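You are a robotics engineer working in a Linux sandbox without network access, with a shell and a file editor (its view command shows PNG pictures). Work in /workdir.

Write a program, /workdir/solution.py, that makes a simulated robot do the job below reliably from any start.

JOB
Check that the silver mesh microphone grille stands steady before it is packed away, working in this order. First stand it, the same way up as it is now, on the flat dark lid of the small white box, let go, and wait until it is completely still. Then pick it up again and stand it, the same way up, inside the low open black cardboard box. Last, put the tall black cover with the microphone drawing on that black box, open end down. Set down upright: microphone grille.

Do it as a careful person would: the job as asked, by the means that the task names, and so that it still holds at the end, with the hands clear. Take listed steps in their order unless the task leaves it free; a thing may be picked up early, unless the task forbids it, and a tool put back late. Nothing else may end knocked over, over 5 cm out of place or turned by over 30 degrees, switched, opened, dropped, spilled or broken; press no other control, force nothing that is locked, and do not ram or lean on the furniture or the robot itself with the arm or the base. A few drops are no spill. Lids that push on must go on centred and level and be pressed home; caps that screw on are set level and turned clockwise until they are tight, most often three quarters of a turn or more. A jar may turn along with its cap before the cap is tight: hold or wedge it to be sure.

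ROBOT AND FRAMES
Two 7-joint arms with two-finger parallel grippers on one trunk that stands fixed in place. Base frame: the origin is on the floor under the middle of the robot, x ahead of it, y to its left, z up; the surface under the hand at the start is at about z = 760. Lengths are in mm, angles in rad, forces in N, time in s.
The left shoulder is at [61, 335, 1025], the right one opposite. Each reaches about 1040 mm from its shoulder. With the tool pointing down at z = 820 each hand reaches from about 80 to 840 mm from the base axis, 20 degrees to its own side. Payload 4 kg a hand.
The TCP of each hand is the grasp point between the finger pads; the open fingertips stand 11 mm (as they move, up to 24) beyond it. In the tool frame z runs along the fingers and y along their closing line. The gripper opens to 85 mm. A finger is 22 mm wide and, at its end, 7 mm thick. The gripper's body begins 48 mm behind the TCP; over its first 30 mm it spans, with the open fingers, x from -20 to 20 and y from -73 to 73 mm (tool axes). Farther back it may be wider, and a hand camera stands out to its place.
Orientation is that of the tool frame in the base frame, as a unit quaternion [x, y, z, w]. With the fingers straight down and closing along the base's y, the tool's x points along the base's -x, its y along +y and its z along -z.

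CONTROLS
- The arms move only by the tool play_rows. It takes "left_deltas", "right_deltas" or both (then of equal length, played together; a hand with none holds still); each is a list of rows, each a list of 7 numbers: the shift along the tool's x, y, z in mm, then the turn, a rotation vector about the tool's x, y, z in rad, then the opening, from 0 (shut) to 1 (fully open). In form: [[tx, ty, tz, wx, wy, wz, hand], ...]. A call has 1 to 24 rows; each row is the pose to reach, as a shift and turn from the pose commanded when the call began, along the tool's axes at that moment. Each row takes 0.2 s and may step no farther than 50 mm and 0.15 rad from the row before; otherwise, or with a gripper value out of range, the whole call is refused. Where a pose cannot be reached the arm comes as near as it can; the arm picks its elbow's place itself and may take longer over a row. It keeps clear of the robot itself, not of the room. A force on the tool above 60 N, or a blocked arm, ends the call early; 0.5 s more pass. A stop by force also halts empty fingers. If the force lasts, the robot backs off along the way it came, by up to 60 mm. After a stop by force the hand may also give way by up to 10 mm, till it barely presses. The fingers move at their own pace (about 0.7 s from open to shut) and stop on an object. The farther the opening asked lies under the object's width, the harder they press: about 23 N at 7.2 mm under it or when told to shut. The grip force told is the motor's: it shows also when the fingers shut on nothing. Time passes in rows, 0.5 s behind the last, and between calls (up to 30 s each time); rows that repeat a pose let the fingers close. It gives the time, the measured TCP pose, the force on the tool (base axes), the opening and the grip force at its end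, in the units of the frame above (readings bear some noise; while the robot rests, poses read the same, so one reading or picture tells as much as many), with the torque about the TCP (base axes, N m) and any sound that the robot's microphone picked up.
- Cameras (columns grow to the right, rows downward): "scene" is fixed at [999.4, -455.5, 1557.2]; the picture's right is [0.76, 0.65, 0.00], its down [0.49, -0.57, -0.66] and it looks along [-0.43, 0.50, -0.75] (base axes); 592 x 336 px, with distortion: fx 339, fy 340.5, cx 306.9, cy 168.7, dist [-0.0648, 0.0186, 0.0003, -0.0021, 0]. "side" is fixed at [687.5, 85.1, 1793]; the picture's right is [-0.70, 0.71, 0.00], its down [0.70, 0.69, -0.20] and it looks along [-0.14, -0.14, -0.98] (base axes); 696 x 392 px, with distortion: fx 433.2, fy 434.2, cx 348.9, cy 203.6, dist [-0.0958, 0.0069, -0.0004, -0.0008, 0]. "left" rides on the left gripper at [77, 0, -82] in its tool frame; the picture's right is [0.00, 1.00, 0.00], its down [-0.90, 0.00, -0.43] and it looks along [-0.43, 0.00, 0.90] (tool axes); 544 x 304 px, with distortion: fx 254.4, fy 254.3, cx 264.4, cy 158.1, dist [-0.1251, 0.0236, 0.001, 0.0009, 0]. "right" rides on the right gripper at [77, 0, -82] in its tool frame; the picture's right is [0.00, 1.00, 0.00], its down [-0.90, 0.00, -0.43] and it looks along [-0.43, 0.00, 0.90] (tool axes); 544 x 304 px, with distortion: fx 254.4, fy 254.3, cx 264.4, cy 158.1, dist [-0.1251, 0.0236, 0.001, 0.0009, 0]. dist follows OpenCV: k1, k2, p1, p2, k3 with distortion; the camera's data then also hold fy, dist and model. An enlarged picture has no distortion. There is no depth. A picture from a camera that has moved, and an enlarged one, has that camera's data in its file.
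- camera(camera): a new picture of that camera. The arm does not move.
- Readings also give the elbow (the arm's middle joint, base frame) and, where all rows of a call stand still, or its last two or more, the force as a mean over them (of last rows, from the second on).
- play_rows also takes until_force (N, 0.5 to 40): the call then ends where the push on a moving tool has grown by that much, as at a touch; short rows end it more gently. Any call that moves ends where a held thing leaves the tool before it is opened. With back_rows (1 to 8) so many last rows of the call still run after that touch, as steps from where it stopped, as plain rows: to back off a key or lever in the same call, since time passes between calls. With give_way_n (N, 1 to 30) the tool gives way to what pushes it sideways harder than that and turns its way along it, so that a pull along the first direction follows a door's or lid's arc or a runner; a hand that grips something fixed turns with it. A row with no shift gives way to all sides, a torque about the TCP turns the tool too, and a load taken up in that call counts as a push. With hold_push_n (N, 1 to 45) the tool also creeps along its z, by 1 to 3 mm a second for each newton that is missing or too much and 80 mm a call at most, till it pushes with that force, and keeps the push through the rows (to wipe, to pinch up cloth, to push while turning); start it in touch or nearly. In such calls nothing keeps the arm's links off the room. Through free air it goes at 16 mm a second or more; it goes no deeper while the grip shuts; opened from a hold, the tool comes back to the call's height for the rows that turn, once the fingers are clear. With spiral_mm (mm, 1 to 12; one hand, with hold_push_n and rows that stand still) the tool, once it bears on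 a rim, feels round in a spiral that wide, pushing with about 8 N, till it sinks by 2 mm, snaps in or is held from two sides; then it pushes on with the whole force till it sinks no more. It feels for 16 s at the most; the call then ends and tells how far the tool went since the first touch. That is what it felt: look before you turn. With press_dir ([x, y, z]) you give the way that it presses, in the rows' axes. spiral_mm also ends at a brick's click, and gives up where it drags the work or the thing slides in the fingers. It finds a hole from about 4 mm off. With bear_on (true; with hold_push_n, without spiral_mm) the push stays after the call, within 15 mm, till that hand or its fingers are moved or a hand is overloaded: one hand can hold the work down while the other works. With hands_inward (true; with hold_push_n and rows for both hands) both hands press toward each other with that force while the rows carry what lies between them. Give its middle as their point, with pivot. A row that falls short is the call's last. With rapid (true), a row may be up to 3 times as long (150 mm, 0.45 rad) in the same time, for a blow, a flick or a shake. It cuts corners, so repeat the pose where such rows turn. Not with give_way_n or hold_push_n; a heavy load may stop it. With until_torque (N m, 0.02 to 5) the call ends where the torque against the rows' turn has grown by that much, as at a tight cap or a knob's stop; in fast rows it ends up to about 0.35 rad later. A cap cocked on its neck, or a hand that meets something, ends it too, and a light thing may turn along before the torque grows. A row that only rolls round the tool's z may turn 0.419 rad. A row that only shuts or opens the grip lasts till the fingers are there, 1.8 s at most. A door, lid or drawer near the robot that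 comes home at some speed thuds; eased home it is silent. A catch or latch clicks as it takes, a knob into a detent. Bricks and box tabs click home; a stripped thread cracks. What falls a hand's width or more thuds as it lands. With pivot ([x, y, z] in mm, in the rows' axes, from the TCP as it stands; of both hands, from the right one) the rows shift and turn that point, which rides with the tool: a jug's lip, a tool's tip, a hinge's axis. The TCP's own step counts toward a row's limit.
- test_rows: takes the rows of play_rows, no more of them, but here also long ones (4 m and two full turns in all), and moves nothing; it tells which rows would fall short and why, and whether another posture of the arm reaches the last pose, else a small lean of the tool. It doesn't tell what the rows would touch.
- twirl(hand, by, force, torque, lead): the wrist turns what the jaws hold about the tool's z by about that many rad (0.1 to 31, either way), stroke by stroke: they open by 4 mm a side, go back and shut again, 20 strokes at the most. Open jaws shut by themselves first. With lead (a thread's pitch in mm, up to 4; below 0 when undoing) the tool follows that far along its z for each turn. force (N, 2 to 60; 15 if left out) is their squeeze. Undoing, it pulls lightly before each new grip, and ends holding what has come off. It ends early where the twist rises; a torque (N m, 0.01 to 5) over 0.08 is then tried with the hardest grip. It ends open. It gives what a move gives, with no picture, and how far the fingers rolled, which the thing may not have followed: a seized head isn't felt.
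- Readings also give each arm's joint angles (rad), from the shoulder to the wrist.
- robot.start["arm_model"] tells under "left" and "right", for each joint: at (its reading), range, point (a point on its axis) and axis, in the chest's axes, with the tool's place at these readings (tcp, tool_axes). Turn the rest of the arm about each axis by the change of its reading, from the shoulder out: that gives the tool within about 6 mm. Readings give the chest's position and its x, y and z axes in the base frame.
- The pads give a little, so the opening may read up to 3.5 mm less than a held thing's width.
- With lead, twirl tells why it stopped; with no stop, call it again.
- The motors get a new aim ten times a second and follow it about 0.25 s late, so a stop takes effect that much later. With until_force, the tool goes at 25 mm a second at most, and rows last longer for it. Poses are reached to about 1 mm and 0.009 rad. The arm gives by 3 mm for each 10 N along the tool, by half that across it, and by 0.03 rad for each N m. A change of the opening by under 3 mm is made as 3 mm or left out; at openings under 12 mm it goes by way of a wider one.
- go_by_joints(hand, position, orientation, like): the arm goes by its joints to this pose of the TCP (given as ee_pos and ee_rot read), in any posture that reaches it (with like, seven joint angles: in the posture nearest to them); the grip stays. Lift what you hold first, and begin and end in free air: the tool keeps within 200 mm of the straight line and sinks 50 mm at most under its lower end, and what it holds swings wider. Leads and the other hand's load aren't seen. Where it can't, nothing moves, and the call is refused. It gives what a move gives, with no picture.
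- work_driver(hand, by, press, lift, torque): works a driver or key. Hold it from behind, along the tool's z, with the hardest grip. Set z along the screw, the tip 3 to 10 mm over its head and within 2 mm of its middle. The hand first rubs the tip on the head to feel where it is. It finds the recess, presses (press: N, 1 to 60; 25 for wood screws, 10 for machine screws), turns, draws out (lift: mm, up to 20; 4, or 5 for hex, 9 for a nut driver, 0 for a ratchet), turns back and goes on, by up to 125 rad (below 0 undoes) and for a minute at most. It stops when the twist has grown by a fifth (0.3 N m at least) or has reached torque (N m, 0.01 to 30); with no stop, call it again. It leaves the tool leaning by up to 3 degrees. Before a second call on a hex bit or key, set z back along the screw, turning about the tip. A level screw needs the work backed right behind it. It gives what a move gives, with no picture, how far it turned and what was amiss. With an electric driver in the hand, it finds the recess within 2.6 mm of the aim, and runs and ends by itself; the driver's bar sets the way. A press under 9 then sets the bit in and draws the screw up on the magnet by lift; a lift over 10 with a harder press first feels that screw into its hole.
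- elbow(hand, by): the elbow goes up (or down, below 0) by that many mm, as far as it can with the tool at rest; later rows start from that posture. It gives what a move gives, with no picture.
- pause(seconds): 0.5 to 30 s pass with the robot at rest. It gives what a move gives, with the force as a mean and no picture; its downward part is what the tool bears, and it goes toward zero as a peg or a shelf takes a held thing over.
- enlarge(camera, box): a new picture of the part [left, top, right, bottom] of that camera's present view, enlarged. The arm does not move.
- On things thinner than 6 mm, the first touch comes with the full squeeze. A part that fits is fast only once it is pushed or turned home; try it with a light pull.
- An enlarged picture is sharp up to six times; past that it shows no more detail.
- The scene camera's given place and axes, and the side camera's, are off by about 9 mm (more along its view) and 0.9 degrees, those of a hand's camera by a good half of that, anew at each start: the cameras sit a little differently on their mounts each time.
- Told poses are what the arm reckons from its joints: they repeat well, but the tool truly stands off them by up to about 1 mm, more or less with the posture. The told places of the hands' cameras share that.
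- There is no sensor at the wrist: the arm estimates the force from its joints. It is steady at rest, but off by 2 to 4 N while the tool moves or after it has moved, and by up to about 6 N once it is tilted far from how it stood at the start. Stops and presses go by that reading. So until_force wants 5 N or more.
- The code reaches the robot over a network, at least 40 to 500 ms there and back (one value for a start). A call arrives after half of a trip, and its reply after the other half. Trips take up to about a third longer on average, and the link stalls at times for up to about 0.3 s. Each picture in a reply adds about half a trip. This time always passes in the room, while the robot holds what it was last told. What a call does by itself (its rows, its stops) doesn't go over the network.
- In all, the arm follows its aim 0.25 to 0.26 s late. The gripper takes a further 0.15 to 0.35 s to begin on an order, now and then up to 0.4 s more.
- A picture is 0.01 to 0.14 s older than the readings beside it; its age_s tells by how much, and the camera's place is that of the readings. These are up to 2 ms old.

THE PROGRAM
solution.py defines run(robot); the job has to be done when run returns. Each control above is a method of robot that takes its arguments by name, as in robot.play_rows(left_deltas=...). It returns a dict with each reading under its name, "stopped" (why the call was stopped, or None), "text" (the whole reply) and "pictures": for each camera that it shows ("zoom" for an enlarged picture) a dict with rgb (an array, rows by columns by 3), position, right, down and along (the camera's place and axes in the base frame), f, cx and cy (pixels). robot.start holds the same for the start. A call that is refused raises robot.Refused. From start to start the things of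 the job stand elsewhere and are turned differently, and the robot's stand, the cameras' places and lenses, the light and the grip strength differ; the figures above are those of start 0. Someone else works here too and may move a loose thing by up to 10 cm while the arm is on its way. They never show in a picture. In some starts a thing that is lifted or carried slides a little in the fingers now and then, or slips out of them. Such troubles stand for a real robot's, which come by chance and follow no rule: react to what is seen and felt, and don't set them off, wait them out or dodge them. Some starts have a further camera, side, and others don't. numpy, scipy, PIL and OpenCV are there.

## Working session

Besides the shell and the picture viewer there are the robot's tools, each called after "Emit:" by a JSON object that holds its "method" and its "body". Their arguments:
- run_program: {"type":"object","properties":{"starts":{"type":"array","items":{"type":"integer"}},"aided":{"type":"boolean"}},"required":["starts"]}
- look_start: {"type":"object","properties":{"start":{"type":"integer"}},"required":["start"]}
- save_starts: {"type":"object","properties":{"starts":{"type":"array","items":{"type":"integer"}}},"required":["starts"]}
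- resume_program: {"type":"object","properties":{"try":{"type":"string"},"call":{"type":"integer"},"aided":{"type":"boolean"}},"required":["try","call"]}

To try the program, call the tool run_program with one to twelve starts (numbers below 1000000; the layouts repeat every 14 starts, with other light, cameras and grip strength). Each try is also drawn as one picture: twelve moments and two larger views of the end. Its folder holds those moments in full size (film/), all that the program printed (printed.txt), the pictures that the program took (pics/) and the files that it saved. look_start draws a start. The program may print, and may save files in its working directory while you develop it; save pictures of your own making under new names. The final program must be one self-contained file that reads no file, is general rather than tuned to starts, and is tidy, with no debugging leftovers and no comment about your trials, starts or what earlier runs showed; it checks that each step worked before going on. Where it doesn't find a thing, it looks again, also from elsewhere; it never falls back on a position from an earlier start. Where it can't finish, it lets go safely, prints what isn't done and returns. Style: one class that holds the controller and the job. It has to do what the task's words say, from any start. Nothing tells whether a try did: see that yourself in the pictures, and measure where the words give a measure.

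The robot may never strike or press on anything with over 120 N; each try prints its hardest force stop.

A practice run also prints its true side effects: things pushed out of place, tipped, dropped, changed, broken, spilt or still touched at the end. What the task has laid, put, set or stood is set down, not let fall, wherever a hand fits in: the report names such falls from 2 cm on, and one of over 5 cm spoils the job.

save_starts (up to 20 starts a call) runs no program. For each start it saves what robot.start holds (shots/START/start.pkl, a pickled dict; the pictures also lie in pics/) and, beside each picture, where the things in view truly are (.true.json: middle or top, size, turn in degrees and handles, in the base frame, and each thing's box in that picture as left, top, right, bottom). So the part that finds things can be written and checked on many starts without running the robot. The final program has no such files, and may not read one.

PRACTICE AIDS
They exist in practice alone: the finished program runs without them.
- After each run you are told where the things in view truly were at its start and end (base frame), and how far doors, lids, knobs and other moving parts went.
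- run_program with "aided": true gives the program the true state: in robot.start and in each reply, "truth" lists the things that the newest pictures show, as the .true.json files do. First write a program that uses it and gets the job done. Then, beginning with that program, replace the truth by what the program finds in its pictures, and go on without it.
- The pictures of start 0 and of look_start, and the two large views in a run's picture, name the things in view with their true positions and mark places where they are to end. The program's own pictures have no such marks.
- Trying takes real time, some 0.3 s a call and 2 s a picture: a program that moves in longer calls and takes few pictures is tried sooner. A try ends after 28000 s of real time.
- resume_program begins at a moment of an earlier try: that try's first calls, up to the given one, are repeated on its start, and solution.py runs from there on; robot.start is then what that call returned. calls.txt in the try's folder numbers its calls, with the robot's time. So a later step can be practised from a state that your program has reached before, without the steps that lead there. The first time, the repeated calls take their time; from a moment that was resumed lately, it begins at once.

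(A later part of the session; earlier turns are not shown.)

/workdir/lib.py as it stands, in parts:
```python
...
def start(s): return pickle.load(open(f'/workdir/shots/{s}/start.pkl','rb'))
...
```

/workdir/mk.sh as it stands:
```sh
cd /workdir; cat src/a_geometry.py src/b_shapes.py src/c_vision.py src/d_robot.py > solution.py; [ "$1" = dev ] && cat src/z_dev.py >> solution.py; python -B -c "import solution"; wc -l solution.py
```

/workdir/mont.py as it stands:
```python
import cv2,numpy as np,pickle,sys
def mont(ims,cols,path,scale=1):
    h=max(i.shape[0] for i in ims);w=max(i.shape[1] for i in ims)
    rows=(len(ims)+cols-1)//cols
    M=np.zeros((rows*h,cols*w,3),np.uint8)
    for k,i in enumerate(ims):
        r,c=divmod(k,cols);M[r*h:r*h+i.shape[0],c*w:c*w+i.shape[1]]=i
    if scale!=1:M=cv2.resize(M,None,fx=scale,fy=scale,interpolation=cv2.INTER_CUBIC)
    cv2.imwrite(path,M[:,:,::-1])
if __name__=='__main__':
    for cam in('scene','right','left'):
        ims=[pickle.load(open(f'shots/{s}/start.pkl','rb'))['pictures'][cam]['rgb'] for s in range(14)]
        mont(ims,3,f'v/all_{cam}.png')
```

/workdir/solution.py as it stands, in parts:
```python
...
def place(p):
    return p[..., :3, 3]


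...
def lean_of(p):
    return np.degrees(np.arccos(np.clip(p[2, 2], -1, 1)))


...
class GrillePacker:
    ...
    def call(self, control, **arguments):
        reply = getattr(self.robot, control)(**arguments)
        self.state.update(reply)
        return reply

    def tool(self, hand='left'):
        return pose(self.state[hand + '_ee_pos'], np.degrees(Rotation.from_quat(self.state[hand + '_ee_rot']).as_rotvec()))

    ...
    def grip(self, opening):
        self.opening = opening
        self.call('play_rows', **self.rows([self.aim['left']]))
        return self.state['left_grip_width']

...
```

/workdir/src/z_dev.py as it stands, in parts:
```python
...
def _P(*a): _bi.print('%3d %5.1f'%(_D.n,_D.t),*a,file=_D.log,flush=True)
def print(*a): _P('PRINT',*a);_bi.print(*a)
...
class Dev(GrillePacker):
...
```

```bash
cd /workdir; cat src/a_geometry.py src/b_shapes.py src/c_vision.py; cat src/z_dev.py; cat mkres.py; cat lg.sh; cat src/x2.py
```

```text
"""Stand a microphone grille on a white box, then in its black box, and cover that box.

The left hand does the work and its camera does all the seeing: things are found by fitting
the edges of their known shapes to the pictures.  Lengths are in mm, angles in degrees.
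"""
from contextlib import suppress
from itertools import combinations, product
from types import SimpleNamespace

import cv2
import numpy as np
from scipy.optimize import least_squares
from scipy.spatial.transform import Rotation

UP = np.array([0.0, 0.0, 1.0])
DESK = 760.0


# ---------------------------------------------------------------- poses (4 x 4, base frame)

def pose(position=(0, 0, 0), turn=(0, 0, 0)):
    """Pose(s) from a position and a rotation vector in degrees."""
    position, turn = np.broadcast_arrays(np.asarray(position, float), np.asarray(turn, float))
    result = np.tile(np.eye(4), position.shape[:-1] + (1, 1))
    result[..., :3, :3] = Rotation.from_rotvec(np.radians(turn)).as_matrix()
    result[..., :3, 3] = position
    return result


def level(position, heading):
    """An upright pose whose x axis has that compass heading."""
    return pose(position, np.multiply.outer(heading, UP))


def aimed(position, heading, tilt):
    """A tool pose, camera on top, with the fingers tilted from straight down toward a heading."""
    return level(position, heading) @ pose(turn=(0, -tilt, 0)) @ pose(turn=(180, 0, 0))


def turned(start, heading):
    """The same pose, turned about its own z axis to about that heading."""
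    return start @ level((0, 0, 0), heading - heading_of(start))


def shifted(start, shift):
    return pose(shift) @ start


def inverse(p):
    return np.linalg.inv(p)


def place(p):
    return p[..., :3, 3]


def apply(p, points):
    return np.asarray(points, float) @ p[:3, :3].T + place(p)


def heading_of(p):
    return np.degrees(np.arctan2(p[1, 0], p[0, 0]))


def lean_of(p):
    return np.degrees(np.arccos(np.clip(p[2, 2], -1, 1)))


def apart(a, b):
    return np.linalg.norm(place(a) - place(b))


def turn_between(a, b):
    return np.degrees(Rotation.from_matrix(a[:3, :3].T @ b[:3, :3]).as_rotvec())


def between(a, b, part):
    return shifted(a, part * (place(b) - place(a))) @ pose(turn=part * turn_between(a, b))


# ---------------------------------------------------------------- shapes
# A shape is a set of short edge pieces and of spots of known tone, each with the direction from
# which it can be seen.  Its origin is the middle of its foot, and x runs along its longer side.
# A tone is a range of brightness and of purple tint, in log colours against those of the desk.

ALONG_PIECE = np.linspace(0.1, 0.9, 5)
BRIGHTNESS_AND_TINT = np.array([(1 / 3, 0.5), (1 / 3, -1), (1 / 3, 0.5)], np.float32)
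BLACK, DARK = (-3, -0.15, -0.6, 0.15), (-1.6, -0.1, -0.3, 0.15)
MAUVE, WHITE = (-0.7, 0.018, 0.25, 0.1), (0.35, -0.1, 2, 0.1)


def sides(length, width):
    """(first corner, second corner, outward direction) for the four sides of a rectangle."""
    corners = np.array([(1, -1, 0), (1, 1, 0), (-1, 1, 0), (-1, -1, 0)]) * (length / 2, width / 2, 0)
    outward = np.array([(1, 0, 0), (0, 1, 0), (-1, 0, 0), (0, -1, 0)])
    return zip(corners, np.roll(corners, -1, 0), outward)


def line(a, b, facing, pieces):
    return [(a + np.outer((i + ALONG_PIECE) / pieces, b - a), facing) for i in range(pieces)]


def rectangle(length, width, height, out=0, up=1, pieces=3):
    return [piece for a, b, n in sides(length, width)
            for piece in line(a + height * UP, b + height * UP, out * n + up * UP, pieces)]


def uprights(length, width, height):
    return [piece for a, b, n in sides(length, width) for corner in (a, b)
            for piece in line(corner, corner + height * UP, n - 0.25 * UP, 2)]


def circle(radius, height, out=0, up=1):
    angles = (np.arange(12)[:, None] + ALONG_PIECE) * np.pi / 6
    spokes = np.stack([np.cos(angles), np.sin(angles), 0 * angles], -1)
    return [(radius * s + height * UP, out * s[2] + up * UP) for s in spokes]


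def top_spots(length, width, height, tone):
    return [((x * length, y * width, height), UP, tone) for x in (-0.38, 0, 0.38) for y in (-0.33, 0, 0.33)]


def wall_spots(length, width, height, tone, out=1):
    return [(a + part * (b - a) + height * UP, out * n - 0.35 * UP, tone)
            for a, b, n in sides(length, width) for part in (0.15, 0.38, 0.62, 0.85)]


def shape(name, size, least_clarity, pieces, spots=(), details=()):
    edges, edge_facing = (np.array(part) for part in zip(*pieces))
    spots, spot_facing, tones = (np.reshape([spot[i] for spot in spots], (-1, n)) for i, n in enumerate((3, 3, 4)))
    return SimpleNamespace(name=name, size=np.array(size, float), round=size[0] == size[1],
                           corners=np.array(list(product((-0.5, 0.5), (-0.5, 0.5), (0, 1)))) * size,
                           least_clarity=least_clarity, details=details, edges=edges, edge_facing=edge_facing,
                           spots=spots, spot_facing=spot_facing, tones=tones)


GRILLE = shape('grille', (48, 48, 55), 0.5,
               circle(16.35, 55) + circle(14.25, 55) + circle(14.25, 48, -1, -0.2)
               + circle(16.35, 48, 1, -0.2) + circle(24, 24, 1, 0.3))
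WHITE_BOX = shape('white box', (102, 87, 51), 0.38,
                  rectangle(102, 87, 51) + rectangle(90, 78, 0, 1, -0.35),
                  top_spots(102, 87, 51, MAUVE) + wall_spots(96, 81, 18, WHITE))
BLACK_BOX = shape('black box', (112, 62, 50), 0.55,
                  rectangle(112, 62, 50) + rectangle(106, 56, 50),
                  wall_spots(112, 62, 35, BLACK) + wall_spots(106, 56, 35, BLACK, -1))
COVER = shape('cover', (120, 70, 126), 0.52,
              rectangle(119.4, 69.3, 126, pieces=6) + rectangle(120, 70, 0, 1, -0.2) + uprights(120, 70, 126),
              top_spots(120, 70, 126, DARK),
              [list(product(end, (-35, 35), [126])) for end in ((-60, -35), (25, 60))])


# ---------------------------------------------------------------- seeing

SHARP = 0.5


def lens_of(picture):
    return np.array([[picture['f'], 0, picture['cx']], [0, picture.get('fy', picture['f']), picture['cy']], [0, 0, 1]])


def make_view(picture, mount_error, desk_tint=None):
    """A picture without distortion, in log colours, with its camera's told and true pose."""
    colours = np.log(picture['rgb'].astype(np.float32) + 12)
    lens = lens_of(picture)
    if 'dist' in picture:
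        taken, margin = lens, np.array([48, 28])
        lens = taken + np.pad(margin[:, None], ((0, 1), (2, 0)))
        size = tuple(int(n) for n in colours.shape[1::-1] + 2 * margin)
        maps = cv2.initUndistortRectifyMap(taken, np.array(picture['dist']), None, lens, size, cv2.CV_32FC1)
        colours = sample(colours, maps)
    camera = pose(picture['position'])
    camera[:3, :3] = np.column_stack([picture['right'], picture['down'], picture['along']])
    brightness, tint = (colours @ BRIGHTNESS_AND_TINT).T
    desk_tone = np.array([np.nanpercentile(brightness, 75), np.nanmedian(tint) if desk_tint is None else desk_tint])
    return SimpleNamespace(colours=colours, lens=lens, told=camera, camera=camera @ mount_error,
                           desk_tone=desk_tone, blurred={})


def blank_fingers(view, tool, opening):
    half, tip = opening / 2, 11 + 13 * np.sqrt(1 - min(opening / 85, 1))
    pad = (half, tip + 2), (half + 10, tip + 2), (half, -20), (half + 16, -20)
    link = (half + 22, tip - 32), (half, tip - 40), (75, -55), (half / 2, -55)
    for side in (-1, 1):
        for outline, width in ((pad, 13), (link, 22)):
            blank(view, apply(tool, [(x, side * y, z) for x in (-width, width) for y, z in outline]))


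def blank(view, points):
    """Leaves out of a view whatever the hull of these points hides."""
    hull = cv2.convexHull(np.clip(project(view, points), -2e4, 2e4).astype(np.int32))
    hidden = cv2.fillConvexPoly(np.zeros(view.colours.shape[:2], np.uint8), hull, 1)
    view.colours[hidden > 0] = np.nan


def project(view, points):
    seen = apply(inverse(view.camera), points) @ view.lens.T
    return seen[..., :2] / np.maximum(seen[..., 2:], 1)


def project_all(view, poses, points):
    """Columns and rows (2 x points x poses) at which a thing's points show, for many poses."""
    matrices = (view.lens @ inverse(view.camera)[:3] @ poses).transpose(1, 2, 0).astype(np.float32)
    seen = np.c_[points, np.ones(len(points))].astype(np.float32) @ matrices
    return seen[:2] / np.maximum(seen[2], 1)


def faces_camera(view, poses, points, facing):
    cameras = np.einsum('nji,nj->in', poses[:, :3, :3], place(view.camera) - place(poses))
    return facing @ cameras > np.sum(facing * points, 1, keepdims=True)


def sample(image, pixels):
    """The colours at these columns and rows; NaN outside the picture."""
    return cv2.remap(image, pixels[0], pixels[1], cv2.INTER_LINEAR, borderValue=(np.nan,) * 3)


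def blurred(view, sigma):
    if sigma not in view.blurred:
        valid = np.isfinite(view.colours).astype(np.float32)
        total, weight = (cv2.GaussianBlur(a, (0, 0), sigma) for a in (np.nan_to_num(view.colours), valid))
        view.blurred[sigma] = total / np.where(valid > 0, weight, np.nan)
    return view.blurred[sigma]


def clarity(thing, poses, view, blur):
    """How clear (0 to 1) each edge piece is at each pose; NaN where it cannot be seen."""
    distance = np.linalg.norm(place(poses).mean(0) + thing.size[2] * UP - place(view.camera))
    gap = 2 ** (round(2 * np.log2(max(blur * view.lens[0, 0] / distance, 0.7))) / 2)
    pieces, count = thing.edges.shape[:2]
    pixels = project_all(view, poses, thing.edges.reshape(-1, 3))
    dx, dy = pixels[:, count - 1::count] - pixels[:, ::count]
    across = np.repeat(np.stack([dy, -dx]) * (gap / (np.hypot(dx, dy) + 1e-6)), count, 1)
    image = blurred(view, 0.7 * gap)
    steps = (sample(image, pixels + across) - sample(image, pixels - across)).reshape(pieces, count, -1, 3)
    size = lambda colour: np.sqrt(np.einsum('...i,...i', colour, colour))
    step = steps.mean(1)
    strength, scatter = size(step), size(steps - step[:, None]).mean(1)
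    shows = faces_camera(view, poses, thing.edges[:, count // 2], thing.edge_facing)
    return np.where(shows, strength / (strength + scatter + 0.1), np.nan)


def off_tone(thing, poses, view):
    """How far (0 to 1) each spot is from its tone at each pose; NaN where it cannot be seen."""
    tone = sample(blurred(view, 2.0), project_all(view, poses, thing.spots)) @ BRIGHTNESS_AND_TINT - view.desk_tone
    miss = np.maximum(thing.tones[:, None, :2] - tone, tone - thing.tones[:, None, 2:]) * (4, 50)
    shows = faces_camera(view, poses, thing.spots, thing.spot_facing)
    return np.where(shows, np.clip(np.maximum(miss[..., 0], miss[..., 1]), 0, 1), np.nan)


def total(measure, poses, views):
    parts = np.array_split(poses, 1 + len(poses) // 500)
    return sum(np.concatenate([np.nansum(measure(part, view), 0) for part in parts]) for view in views)


def edge_merit(thing, poses, views, blur=SHARP, by_chance=0.3):
    return total(lambda part, view: clarity(thing, part, view, blur) - by_chance, poses, views)


def tone_merit(thing, poses, views):
    if not len(thing.spots):
        return np.zeros(len(poses))
    return total(lambda part, view: 0.25 - off_tone(thing, part, view), poses, views)


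def varied(thing, at, changes):
    """Poses changed by (three shifts, three turns) in the thing's own axes, about the middle of its top."""
    top = pose(thing.size[2] * UP)
    return at @ top @ pose(changes[..., :3], changes[..., 3:]) @ inverse(top)


def refine(thing, guess, views, freedom):
    """The pose near a guess that fits best; freedom is by how much it may be varied."""
    random = np.random.default_rng(0)
    best, scatter = np.zeros(6), np.diag(np.square(freedom, dtype=float))
    count = 70 * np.count_nonzero(freedom)
    for blur in np.r_[np.geomspace(max(freedom[0] / 2, SHARP), SHARP, 6), [SHARP] * 4]:
        changes = random.multivariate_normal(best, scatter, count)
        elite = changes[np.argsort(-edge_merit(thing, varied(thing, guess, changes), views, blur))[:count // 10]]
        best, scatter = elite.mean(0), 0.3 * scatter + 0.7 * np.cov(elite.T)
    return varied(thing, guess, best)


def refine_widely(thing, guess, views, freedom, factor):
    """Like refine, but a clearly better fit up to factor times as far off wins."""
    changes = np.random.default_rng(0).normal(size=(6000, 6)) * freedom * factor
    poses = varied(thing, guess, changes)
    rivals = poses[np.argsort(-edge_merit(thing, poses, views[:1], thing.size[1] / 45))[:5]]
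    fits = np.array([refine(thing, start, views, freedom) for start in (guess, *rivals)])
    merits = edge_merit(thing, fits, views)
    return fits[np.argmax(merits)] if merits.max() > 1.2 * merits[0] else fits[0]


def refine_freely(thing, at, view):
    """The pose at any height and lean, with the top toward the camera, if that fits clearly better than the given."""
    def merit(poses, blur=SHARP):
        possible = (poses[:, :3, 2] @ sight < -0.35 * np.linalg.norm(sight)) & (place(poses)[:, 2] > DESK - 8)
        return np.where(possible, edge_merit(thing, poses, [view], blur), -np.inf)

    random = np.random.default_rng(0)
    sight = apply(at, thing.size[2] * UP) - place(view.camera)
    spread = np.array([3, 3, 6, 14, 14, 0] if thing.round else [12, 12, 15, 9, 9, 9])
    poses = varied(thing, at, random.normal(size=(15000, 6)) * spread * (1, 1, 0, 1, 1, 1))
    poses = shifted(poses, np.outer(random.uniform(-0.3, 0.3, len(poses)), sight))
    starts = poses[np.argsort(-merit(poses, spread[0] / 3))[:8]]
    fits = np.array([refine(thing, start, [view], spread / 3) for start in starts])
    best = refine(thing, fits[np.argmax(merit(fits))], [view], spread / 9)
    if merit(best[None])[0] < max(1.2 * merit(at[None])[0], 10):
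        return at
    if lean_of(best) < (6 if thing.round else 2):
        best = level(apply(best, thing.size[2] * UP) - thing.size[2] * UP, heading_of(best))
    return best if apart(best, at) > 5 or lean_of(best) > 1 else at


def candidates(thing, views, centre, reach, count, heights=0):
    """The most promising upright poses within reach (x, y) of a centre and at such heights over it, best first."""
    step, by_chance = (3, 0.5) if thing.round else (6, 0.3)
    freedom = np.array([step / 2, step / 2, 0, 0, 0, 0 if thing.round else 5])
    headings = 0 if thing.round else np.arange(-90, 90, 10)
    grid = np.reshape(np.meshgrid(*(np.arange(-r, r + 1, step) for r in reach), heights, headings), (4, -1)).T
    poses = level(centre + grid[:, :3], grid[:, 3])
    scores = tone_merit(thing, poses, views)
    if len(thing.spots):
        likely = np.argsort(-scores)[:len(poses) // 10]
        poses, scores = poses[likely], scores[likely]
    scores += edge_merit(thing, poses, views, 0.55 * step, by_chance)
    nudges = np.unique(list(product((-1, 0, 1), repeat=6)) * freedom * 2 / 3, axis=0)
    poses = varied(thing, poses[np.argsort(-scores)[:400], None], nudges).reshape(-1, 4, 4)
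    scores = tone_merit(thing, poses, views) + edge_merit(thing, poses, views, 0.2 * step, by_chance)
    found = []
    for _ in range(count):
        best = poses[np.argmax(scores)]
        scores[np.linalg.norm(place(poses) - place(best), axis=1) < max(1.5 * step, reach[0] / 25)] = -np.inf
        found.append(refine(thing, best, views, freedom / 2))
    found = np.array(found)
    return found[np.argsort(-edge_merit(thing, found, views, SHARP, by_chance) - tone_merit(thing, found, views))]


def match(thing, at, view):
    """(share of the edges facing the camera that are in sight, their mean clarity, mean tone miss)."""
    edges = clarity(thing, at[None], view, SHARP)
    edges = edges[np.isfinite(edges)]
    facing = faces_camera(view, at[None], thing.edges[:, 2], thing.edge_facing).sum()
    tones = off_tone(thing, at[None], view) if len(thing.spots) else np.zeros(0)
    return (len(edges) / facing, edges.sum() / max(len(edges), 1),
            np.nansum(tones) / max(np.isfinite(tones).sum(), 1))


def recognised(thing, at, view, least_in_sight=0.4):
    in_sight, clear, miss = match(thing, at, view)
    return in_sight > least_in_sight and clear > thing.least_clarity + 0.25 * np.clip(miss - 0.3, 0, 0.4)


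def shift_in_view(thing, a, b, view):
    """By how much, across the line of sight, a thing's top differs between two poses."""
    top = thing.edges[thing.edges[..., 2] == thing.size[2]]
    pixels = np.linalg.norm(project(view, apply(a, top)) - project(view, apply(b, top)), axis=1)
    return np.max(pixels * np.linalg.norm(apply(a, top) - place(view.camera), axis=1)) / view.lens[0, 0]


def features(view):
    """Rays (camera axes) and descriptors of a view's distinctive points."""
    grey = view.colours.mean(2) - view.desk_tone[0]
    mask = cv2.erode(np.isfinite(grey).astype(np.uint8), np.ones((9, 9), np.uint8))
    image = np.clip(170 + 100 * np.nan_to_num(grey), 0, 255).astype(np.uint8)
    keys, marks = cv2.SIFT_create(1500, contrastThreshold=0.015, enable_precise_upscale=True).detectAndCompute(image, mask)
    rays = np.array([(*key.pt, 1) for key in keys]) @ inverse(view.lens).T
    return rays, np.sqrt(marks / marks.sum(1, keepdims=True))


def mount_error(views):
    """How the camera truly sits against its told pose: so that rays to the same points meet."""
    pairs = []
    for (a, (rays_a, marks_a)), (b, (rays_b, marks_b)) in combinations([(v.told, features(v)) for v in views], 2):
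        same = [(m.queryIdx, m.trainIdx) for m, other in cv2.BFMatcher().knnMatch(marks_a, marks_b, k=2)
                if m.distance < 0.8 * other.distance]
        if len(same) > 5 and apart(a, b) > 15:
            pairs.append((a, b, rays_a[np.array(same)[:, 0]], rays_b[np.array(same)[:, 1]]))

    def misses(x):
        error, result = pose(x[:3], x[3:]), []
        for a, b, rays_a, rays_b in pairs:
            a, b = a @ error, b @ error
            rays_a, rays_b = rays_a @ a[:3, :3].T, rays_b @ b[:3, :3].T
            plane_a, plane_b = (np.cross(place(b) - place(a), rays) for rays in (rays_a, rays_b))
            result.append(np.sum(plane_a * rays_b, 1) / np.sqrt(np.sum(plane_a ** 2 + plane_b ** 2, 1)))
        return np.concatenate(result) * views[0].lens[0, 0]

    x, likely = np.zeros(6), np.array([5, 5, 5, 0.6, 0.6, 0.6])
    for pixels in (4, 1.5, 0.5, 0.25):
        kept = np.abs(misses(x)) < 4 * pixels
        x = least_squares(lambda x: np.r_[misses(x)[kept], x / likely * pixels], x,
                          loss='cauchy', f_scale=pixels, x_scale=likely).x
    return pose(x[:3], x[3:])


import pickle as _pk, traceback as _tb, builtins as _bi
np.set_printoptions(precision=1,suppress=True,linewidth=200)
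_N={'grille':'microphone grille','cover':'microphone box lid','white box':'cable box lid','black box':'microphone box'}
_D=SimpleNamespace(log=None,T={},rec=[],n=0,ev=[],pic=0,t=0)
def _P(*a): _bi.print('%3d %5.1f'%(_D.n,_D.t),*a,file=_D.log,flush=True)
def print(*a): _P('PRINT',*a);_bi.print(*a)
def _err(thing,p):
    t=_D.T.get(_N[thing.name])
    if not t or p is None:return None
    c=apply(p,(0,0,thing.size[2]/2));e=c-t['centre']
    if thing is WHITE_BOX:e[2]=0
    return np.r_[e,0 if thing.round else (heading_of(p)-t['yaw']+45)%90-45,lean_of(p),t['tilt']]
_rec=recognised
def recognised(thing,at,view,*a):
    r=_rec(thing,at,view,*a);e=_err(thing,at);m=match(thing,at,view)
    _P('   see' if r else '   NOT',thing.name,'pic',_D.pic,place(at),'err',e,'m %.2f %.2f %.2f'%m)
    _D.ev.append(dict(pic=_D.pic,thing=thing.name,at=at,err=e,m=m,ok=r,where=[f.name for f in _tb.extract_stack()[-6:-1]]));return r
class Dev(GrillePacker):
    def call(s,control,**k):
        r=super().call(control,**k);_D.n+=1;_D.t=r.get('time_s',_D.t)
        for t in r.get('truth',[]):
            if 'centre' in t and t['name'] in _N.values():
                o=_D.T.get(t['name'])
                if o and not s.load and np.linalg.norm(np.subtract(o['centre'],t['centre']))>6:_P('MOVED',t['name'],o['centre'],o['yaw'],'->',t['centre'],t['yaw'],t['tilt'])
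                _D.T[t['name']]=t
        if control in('camera','enlarge'):
            _D.pic+=1;_D.rec.append(dict(tool=s.tool(),w=s.state['left_grip_width'],T=dict(_D.T),load=s.load and (s.load.thing.name,s.load.held),me=s.mount_error,tint=s.desk_tint,n=_D.n))
        elif 'right_deltas' not in k:
            extra=[l for l in r['text'].split('\n') if not l.startswith(('left_','right_','time','chest','truth','stopped')) and 'joints allow' not in l]
            T=s.tool();_P(control[:4],place(T),'az %.0f t %.0f'%(heading_of(T),180-lean_of(T)),'F',r.get('left_ft_force'),'w',r.get('left_grip_width'),r.get('left_grasp_force'),'q',np.array(r.get('left_joint angles')),'el %.0f'%r['left_elbow'][2],('STOP '+r['stopped'][:90]) if r['stopped'] else '',extra or '')
        return r
    def calibrate(s,v):
        super().calibrate(v);_P('cal',np.round(place(s.mount_error),2).tolist(),np.round(turn_between(pose(),s.mount_error),2).tolist())
    def attempt(s,step): _P('=====',step.__name__);return super().attempt(step)
def run(robot):
    _D.log=open('log.txt','w')
    try:Dev(robot).run()
    finally:_pk.dump((_D.rec,_D.ev),open('rec.pkl','wb'))
_cl=Dev.check_load
def _check(s):
    th=s.load.thing;g=s.tool()@s.load.held;r=_cl(s)
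    _P('   load',th.name,'pic',_D.pic,place(r),'err',_err(th,r),'shift',place(inverse(g)@r),turn_between(g,r));_D.ev.append(dict(pic=_D.pic,thing=th.name,at=r,err=_err(th,r),m=(0,0,0),ok=True,where=['load']));return r
Dev.check_load=_check
# mkres.py RUN call step [extra code]: dev build that resumes with the state of RUN at that call
from dv import *
import sys,os
R=Run(sys.argv[1]);n=int(sys.argv[2]);pic=max(i for i,r in enumerate(R.rec,1) if r['n']<=n);r=R.rec[pic-1]
known={e['thing']:e['at'].tolist() for e in R.ev if e['pic']<=pic and e['ok'] and e['where']!=['load']}
os.system('sh mk.sh dev')
open('solution.py','a').write(f'''
def run(robot):
    _D.log=open('log.txt','w')
    start=dict(robot.start);start.update(robot.camera(camera='left'))
    s=Dev(type('R',(),dict(start=start,Refused=robot.Refused,__getattr__=lambda _,k:getattr(robot,k)))())
    s.known={{k:np.array(v) for k,v in {known}.items()}};s.mount_error=np.array({r['me'].tolist()});s.desk_tint={float(r['tint'])}
    s.calibrate=lambda v:None;s.opening=min(85,start['left_grip_width']);_D.n={n}
    try:
        {sys.argv[4] if len(sys.argv)>4 else 'pass'}
        for st in {sys.argv[3].split(',')}:
            if not s.attempt(getattr(s,st)):break
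    finally:_pk.dump((_D.rec,_D.ev),open('rec.pkl','wb'))
''')
# lg.sh run from to : compact log
cat /workdir/runs/$1*/log.txt | sed 's/ q \[.*el [0-9]*//; s/  */ /g; s/\[ /[/g; s/stopped in row//' | awk -v a=${2:-0} -v b=${3:-9999} '$1>=a && $1<=b' | cut -c1-${4:-130}

def run(robot):
    s=GrillePacker(robot);np.set_printoptions(precision=0,suppress=True)
    s.move(aimed((420, -400, 1330), 160, -45), hand='right')
    def T(name):
        for cam in ('scene','left'):
            t=[t for t in s.call('camera',camera=cam)['truth'] if t['name']==name]
            if t:return t[0]
    def drop(name,width,go):
        a=s.aim['left'];rows=s.rows([shifted(a,go*(i+1)/6) for i in range(6)])['left_deltas']
        for r in rows:r[6]=width/85
        s.call('play_rows',left_deltas=rows);s.aim['left']=s.tool();s.opening=width
        s.call('pause',seconds=2);w=s.state['left_grip_width'],s.state['left_grasp_force'];s.grip(85);s.move(shifted(s.aim['left'],60*UP));s.call('pause',seconds=2);t=T(name)
        print(name[11:],'w',w,t and (np.array(t['centre'])-place(a),t['tilt']));return t
    home=np.array([430,200,760.])
    for k in range(4):
        t=T('microphone grille')
        if t is None or t['tilt']>8:break
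        at=level((*t['centre'][:2],t['foot_top_z'][0]),-50);g=band_grasp(45)
        s.grip(70);s.swing(standoff(at@g,10,80));s.move(at@g,step=15);s.grip(43.4)
        s.carry(level(home+(180,180,70,70)[k]*UP,-50)@g);drop('microphone grille',52,np.array([150,-60,0.]))
    s.call('camera',camera='left')
    for k in range(4):
        t=T('microphone box lid')
        if t is None or t['tilt']>8:break
        at=level((*t['centre'][:2],t['foot_top_z'][0]),t['yaw']+90);at,g=s.plan_cover(at,level((893,5,760),-25))
        s.swing(standoff(at@g,10,80));s.move(at@g,step=15);s.grip(67.5)
        s.carry(level((470,-130,860),-40)@g);drop('microphone box lid',70.5,np.array([120,-30,0.]))
    s.call('camera',camera='left')
```

```bash
cd /workdir; cat dv.py; ls runs | tail -30
```

```text
import glob,json,time,pickle
exec(''.join(open(f'/workdir/src/{n}.py').read() for n in('a_geometry','b_shapes','c_vision')))
import lib,cal
from mont import mont
np.set_printoptions(precision=2,suppress=True,linewidth=170)
MOUNT=pose((77,0,-82));a=np.radians(25.5);MOUNT[:3,:3]=np.array([[0,1,0],[-np.cos(a),0,-np.sin(a)],[-np.sin(a),0,np.cos(a)]]).T
def lv(path,opening=85):
    p=lib.loadpic(path);c=pose(p['position']);c[:3,:3]=np.column_stack([p['right'],p['down'],p['along']])
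    v=make_view(p,pose());blank_fingers(v,c@inverse(MOUNT),opening);return v
def truth(k):
    T={}
    for f in glob.glob(f'shots/{k}/pics/*.true.json')+glob.glob(f'shots/{k}/*.true.json'):
        d=json.load(open(f))
        for t in (d if isinstance(d,list) else d.get('things',[])):
            if 'centre' in t:T[t['name']]=t
    return T
NAMES={'grille':'microphone grille','cover':'microphone box lid','white box':'cable box lid','black box':'microphone box'}
def draw(view,items=(),scale=1):
    i=lib.gam(np.clip(np.nan_to_num(np.exp(view.colours)-12,nan=255),0,255).astype(np.uint8))
    i=cv2.resize(i,None,fx=scale,fy=scale,interpolation=cv2.INTER_CUBIC)
    for th,p in items:
        c=clarity(th,p[None],view,.5)[:,0];px=(project(view,apply(p,th.edges))+.5)*scale-.5
        for s,v in zip(px,c):
            if np.isfinite(v):
                for u in s:cv2.circle(i,(int(u[0]*16),int(u[1]*16)),12,(0,255,0) if v>.45 else (255,255,0) if v>.3 else (255,0,0),-1,cv2.LINE_AA,4)
    return i
class Run:
    def __init__(s,name):
        s.d=glob.glob(f'/workdir/runs/{name}*')[0];s.rec,s.ev=pickle.load(open(s.d+'/rec.pkl','rb'))
        s.f=[f for f in sorted(glob.glob(s.d+'/pics/*.png')) if not f.split('/')[-1].startswith('000')]
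    def view(s,n,hide=False,fingers=True):
        r=s.rec[n-1];v=make_view(lib.loadpic(s.f[n-1]),r['me'],r.get('tint'));v.r=r
        if fingers and (hide or not r['load']):blank_fingers(v,r['tool'],r['w'])
        if hide and r['load']:blank(v,apply(r['tool']@r['load'][1],TH[r['load'][0]].corners*1.03))
        return v
    def shot(s,n,hide=False,extra=()):
        i=draw(s.view(n,hide),[(TH[e['thing']],e['at']) for e in s.ev if e['pic']==n]+list(extra));i=cv2.resize(i,(544,304),interpolation=cv2.INTER_AREA)
        cv2.putText(i,str(n),(5,20),0,.6,(255,128,0),2);return i
TH={t.name:t for t in(GRILLE,WHITE_BOX,BLACK_BOX,COVER)}

def tpose(r,th):
    t=r['T'][NAMES[th.name]];return level(np.r_[t['centre'][:2],t['foot_top_z'][0]],t['yaw']+(0 if th is WHITE_BOX else 90)),t['tilt']
017_start21
017_start22
017_start23
017_start24
017_start25
017_start26
017_start27
018_start8
019_start22
019_start28
019_start29
019_start30
020_start30
020_start31
020_start32
020_start33
020_start34
020_start35
020_start36
020_start37
020_start38
020_start39
020_start40
020_start41
021_start40
022_start40
023_start0
023_start10
023_start3
023_start9
```

```bash
cd /workdir; cat > src/y_drop.py <<'EOF'


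_mv=Dev.try_move
def _try(s,target,*a,**k):
    r=_mv(s,target,*a,**k)
    if not hasattr(s,'case'):
        s.case=CASES[int(abs(s.robot.start['left_ee_pos'][0]*10+s.robot.start['left_ee_pos'][1]*10)+.5)%len(CASES)];s.dropped=False;_P('CASE',s.case);_bi.print('CASE',s.case)
    if s.load and not s.dropped:
        st=[f.name for f in _tb.extract_stack()];at=s.tool()@s.load.held;z=place(at)[2];nm=s.load.thing.name
        box=s.known['black box'];d=np.linalg.norm((place(at)-place(box))[:2])
        go={'hook':nm=='cover' and 'fit_cover' in st,
            'over':nm=='cover' and d<10 and 'fit_cover' not in st,
            'in5':nm=='cover' and 'fit_cover' in st and z<812 and lean_of(at)<3,
            'before':nm=='cover' and 90<d<110,
            'lift':nm=='cover' and 'take' in st,
            'gband':nm=='grille' and 'confirm' in st and 'stand_on_lid' in st and d<220 and z<860,
            'gbox':nm=='grille' and 'stand_in_box' in st and d<22 and 'set_down' in st}[s.case]
        if go:
            s.dropped=True;_P('DROP at',place(at));o=s.opening;s.grip(min(85,o+12));s.call('pause',seconds=1);s.grip(o)
    return r
Dev.try_move=_try
EOF
sh mk.sh dev; echo "CASES=['hook','over','in5','before','lift','gband','gbox']" >> solution.py; cat src/y_drop.py >> solution.py; python -B -c "import solution"
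python - <<'EOF'
import pickle,glob
CASES=['hook','over','in5','before','lift','gband','gbox']
for d in sorted(glob.glob('/workdir/shots/*/start.pkl'),key=lambda p:int(p.split('/')[-2])):
    s=pickle.load(open(d,'rb'));print(d.split('/')[-2],s['left_ee_pos'],CASES[int(abs(s['left_ee_pos'][0]*10+s['left_ee_pos'][1]*10)+.5)%7])
EOF
```

```text
1014 solution.py
0 [438.2, 139.1, 1126.2] gband
1 [452.4, 82.1, 1106.8] lift
2 [430.1, 163.3, 1132.4] gband
3 [441.0, 130.2, 1047.4] hook
4 [438.3, 139.1, 1125.4] gbox
5 [438.8, 137.3, 1062.3] hook
6 [444.2, 117.9, 1089.3] hook
7 [424.4, 177.2, 1123.2] before
8 [413.4, 201.7, 1125.1] gband
9 [425.1, 175.4, 1135.2] gbox
10 [438.2, 138.8, 1130.2] in5
11 [437.5, 141.6, 1119.8] in5
12 [487.9, 238.3, 1039.7] before
13 [430.1, 162.5, 1103.6] lift
```

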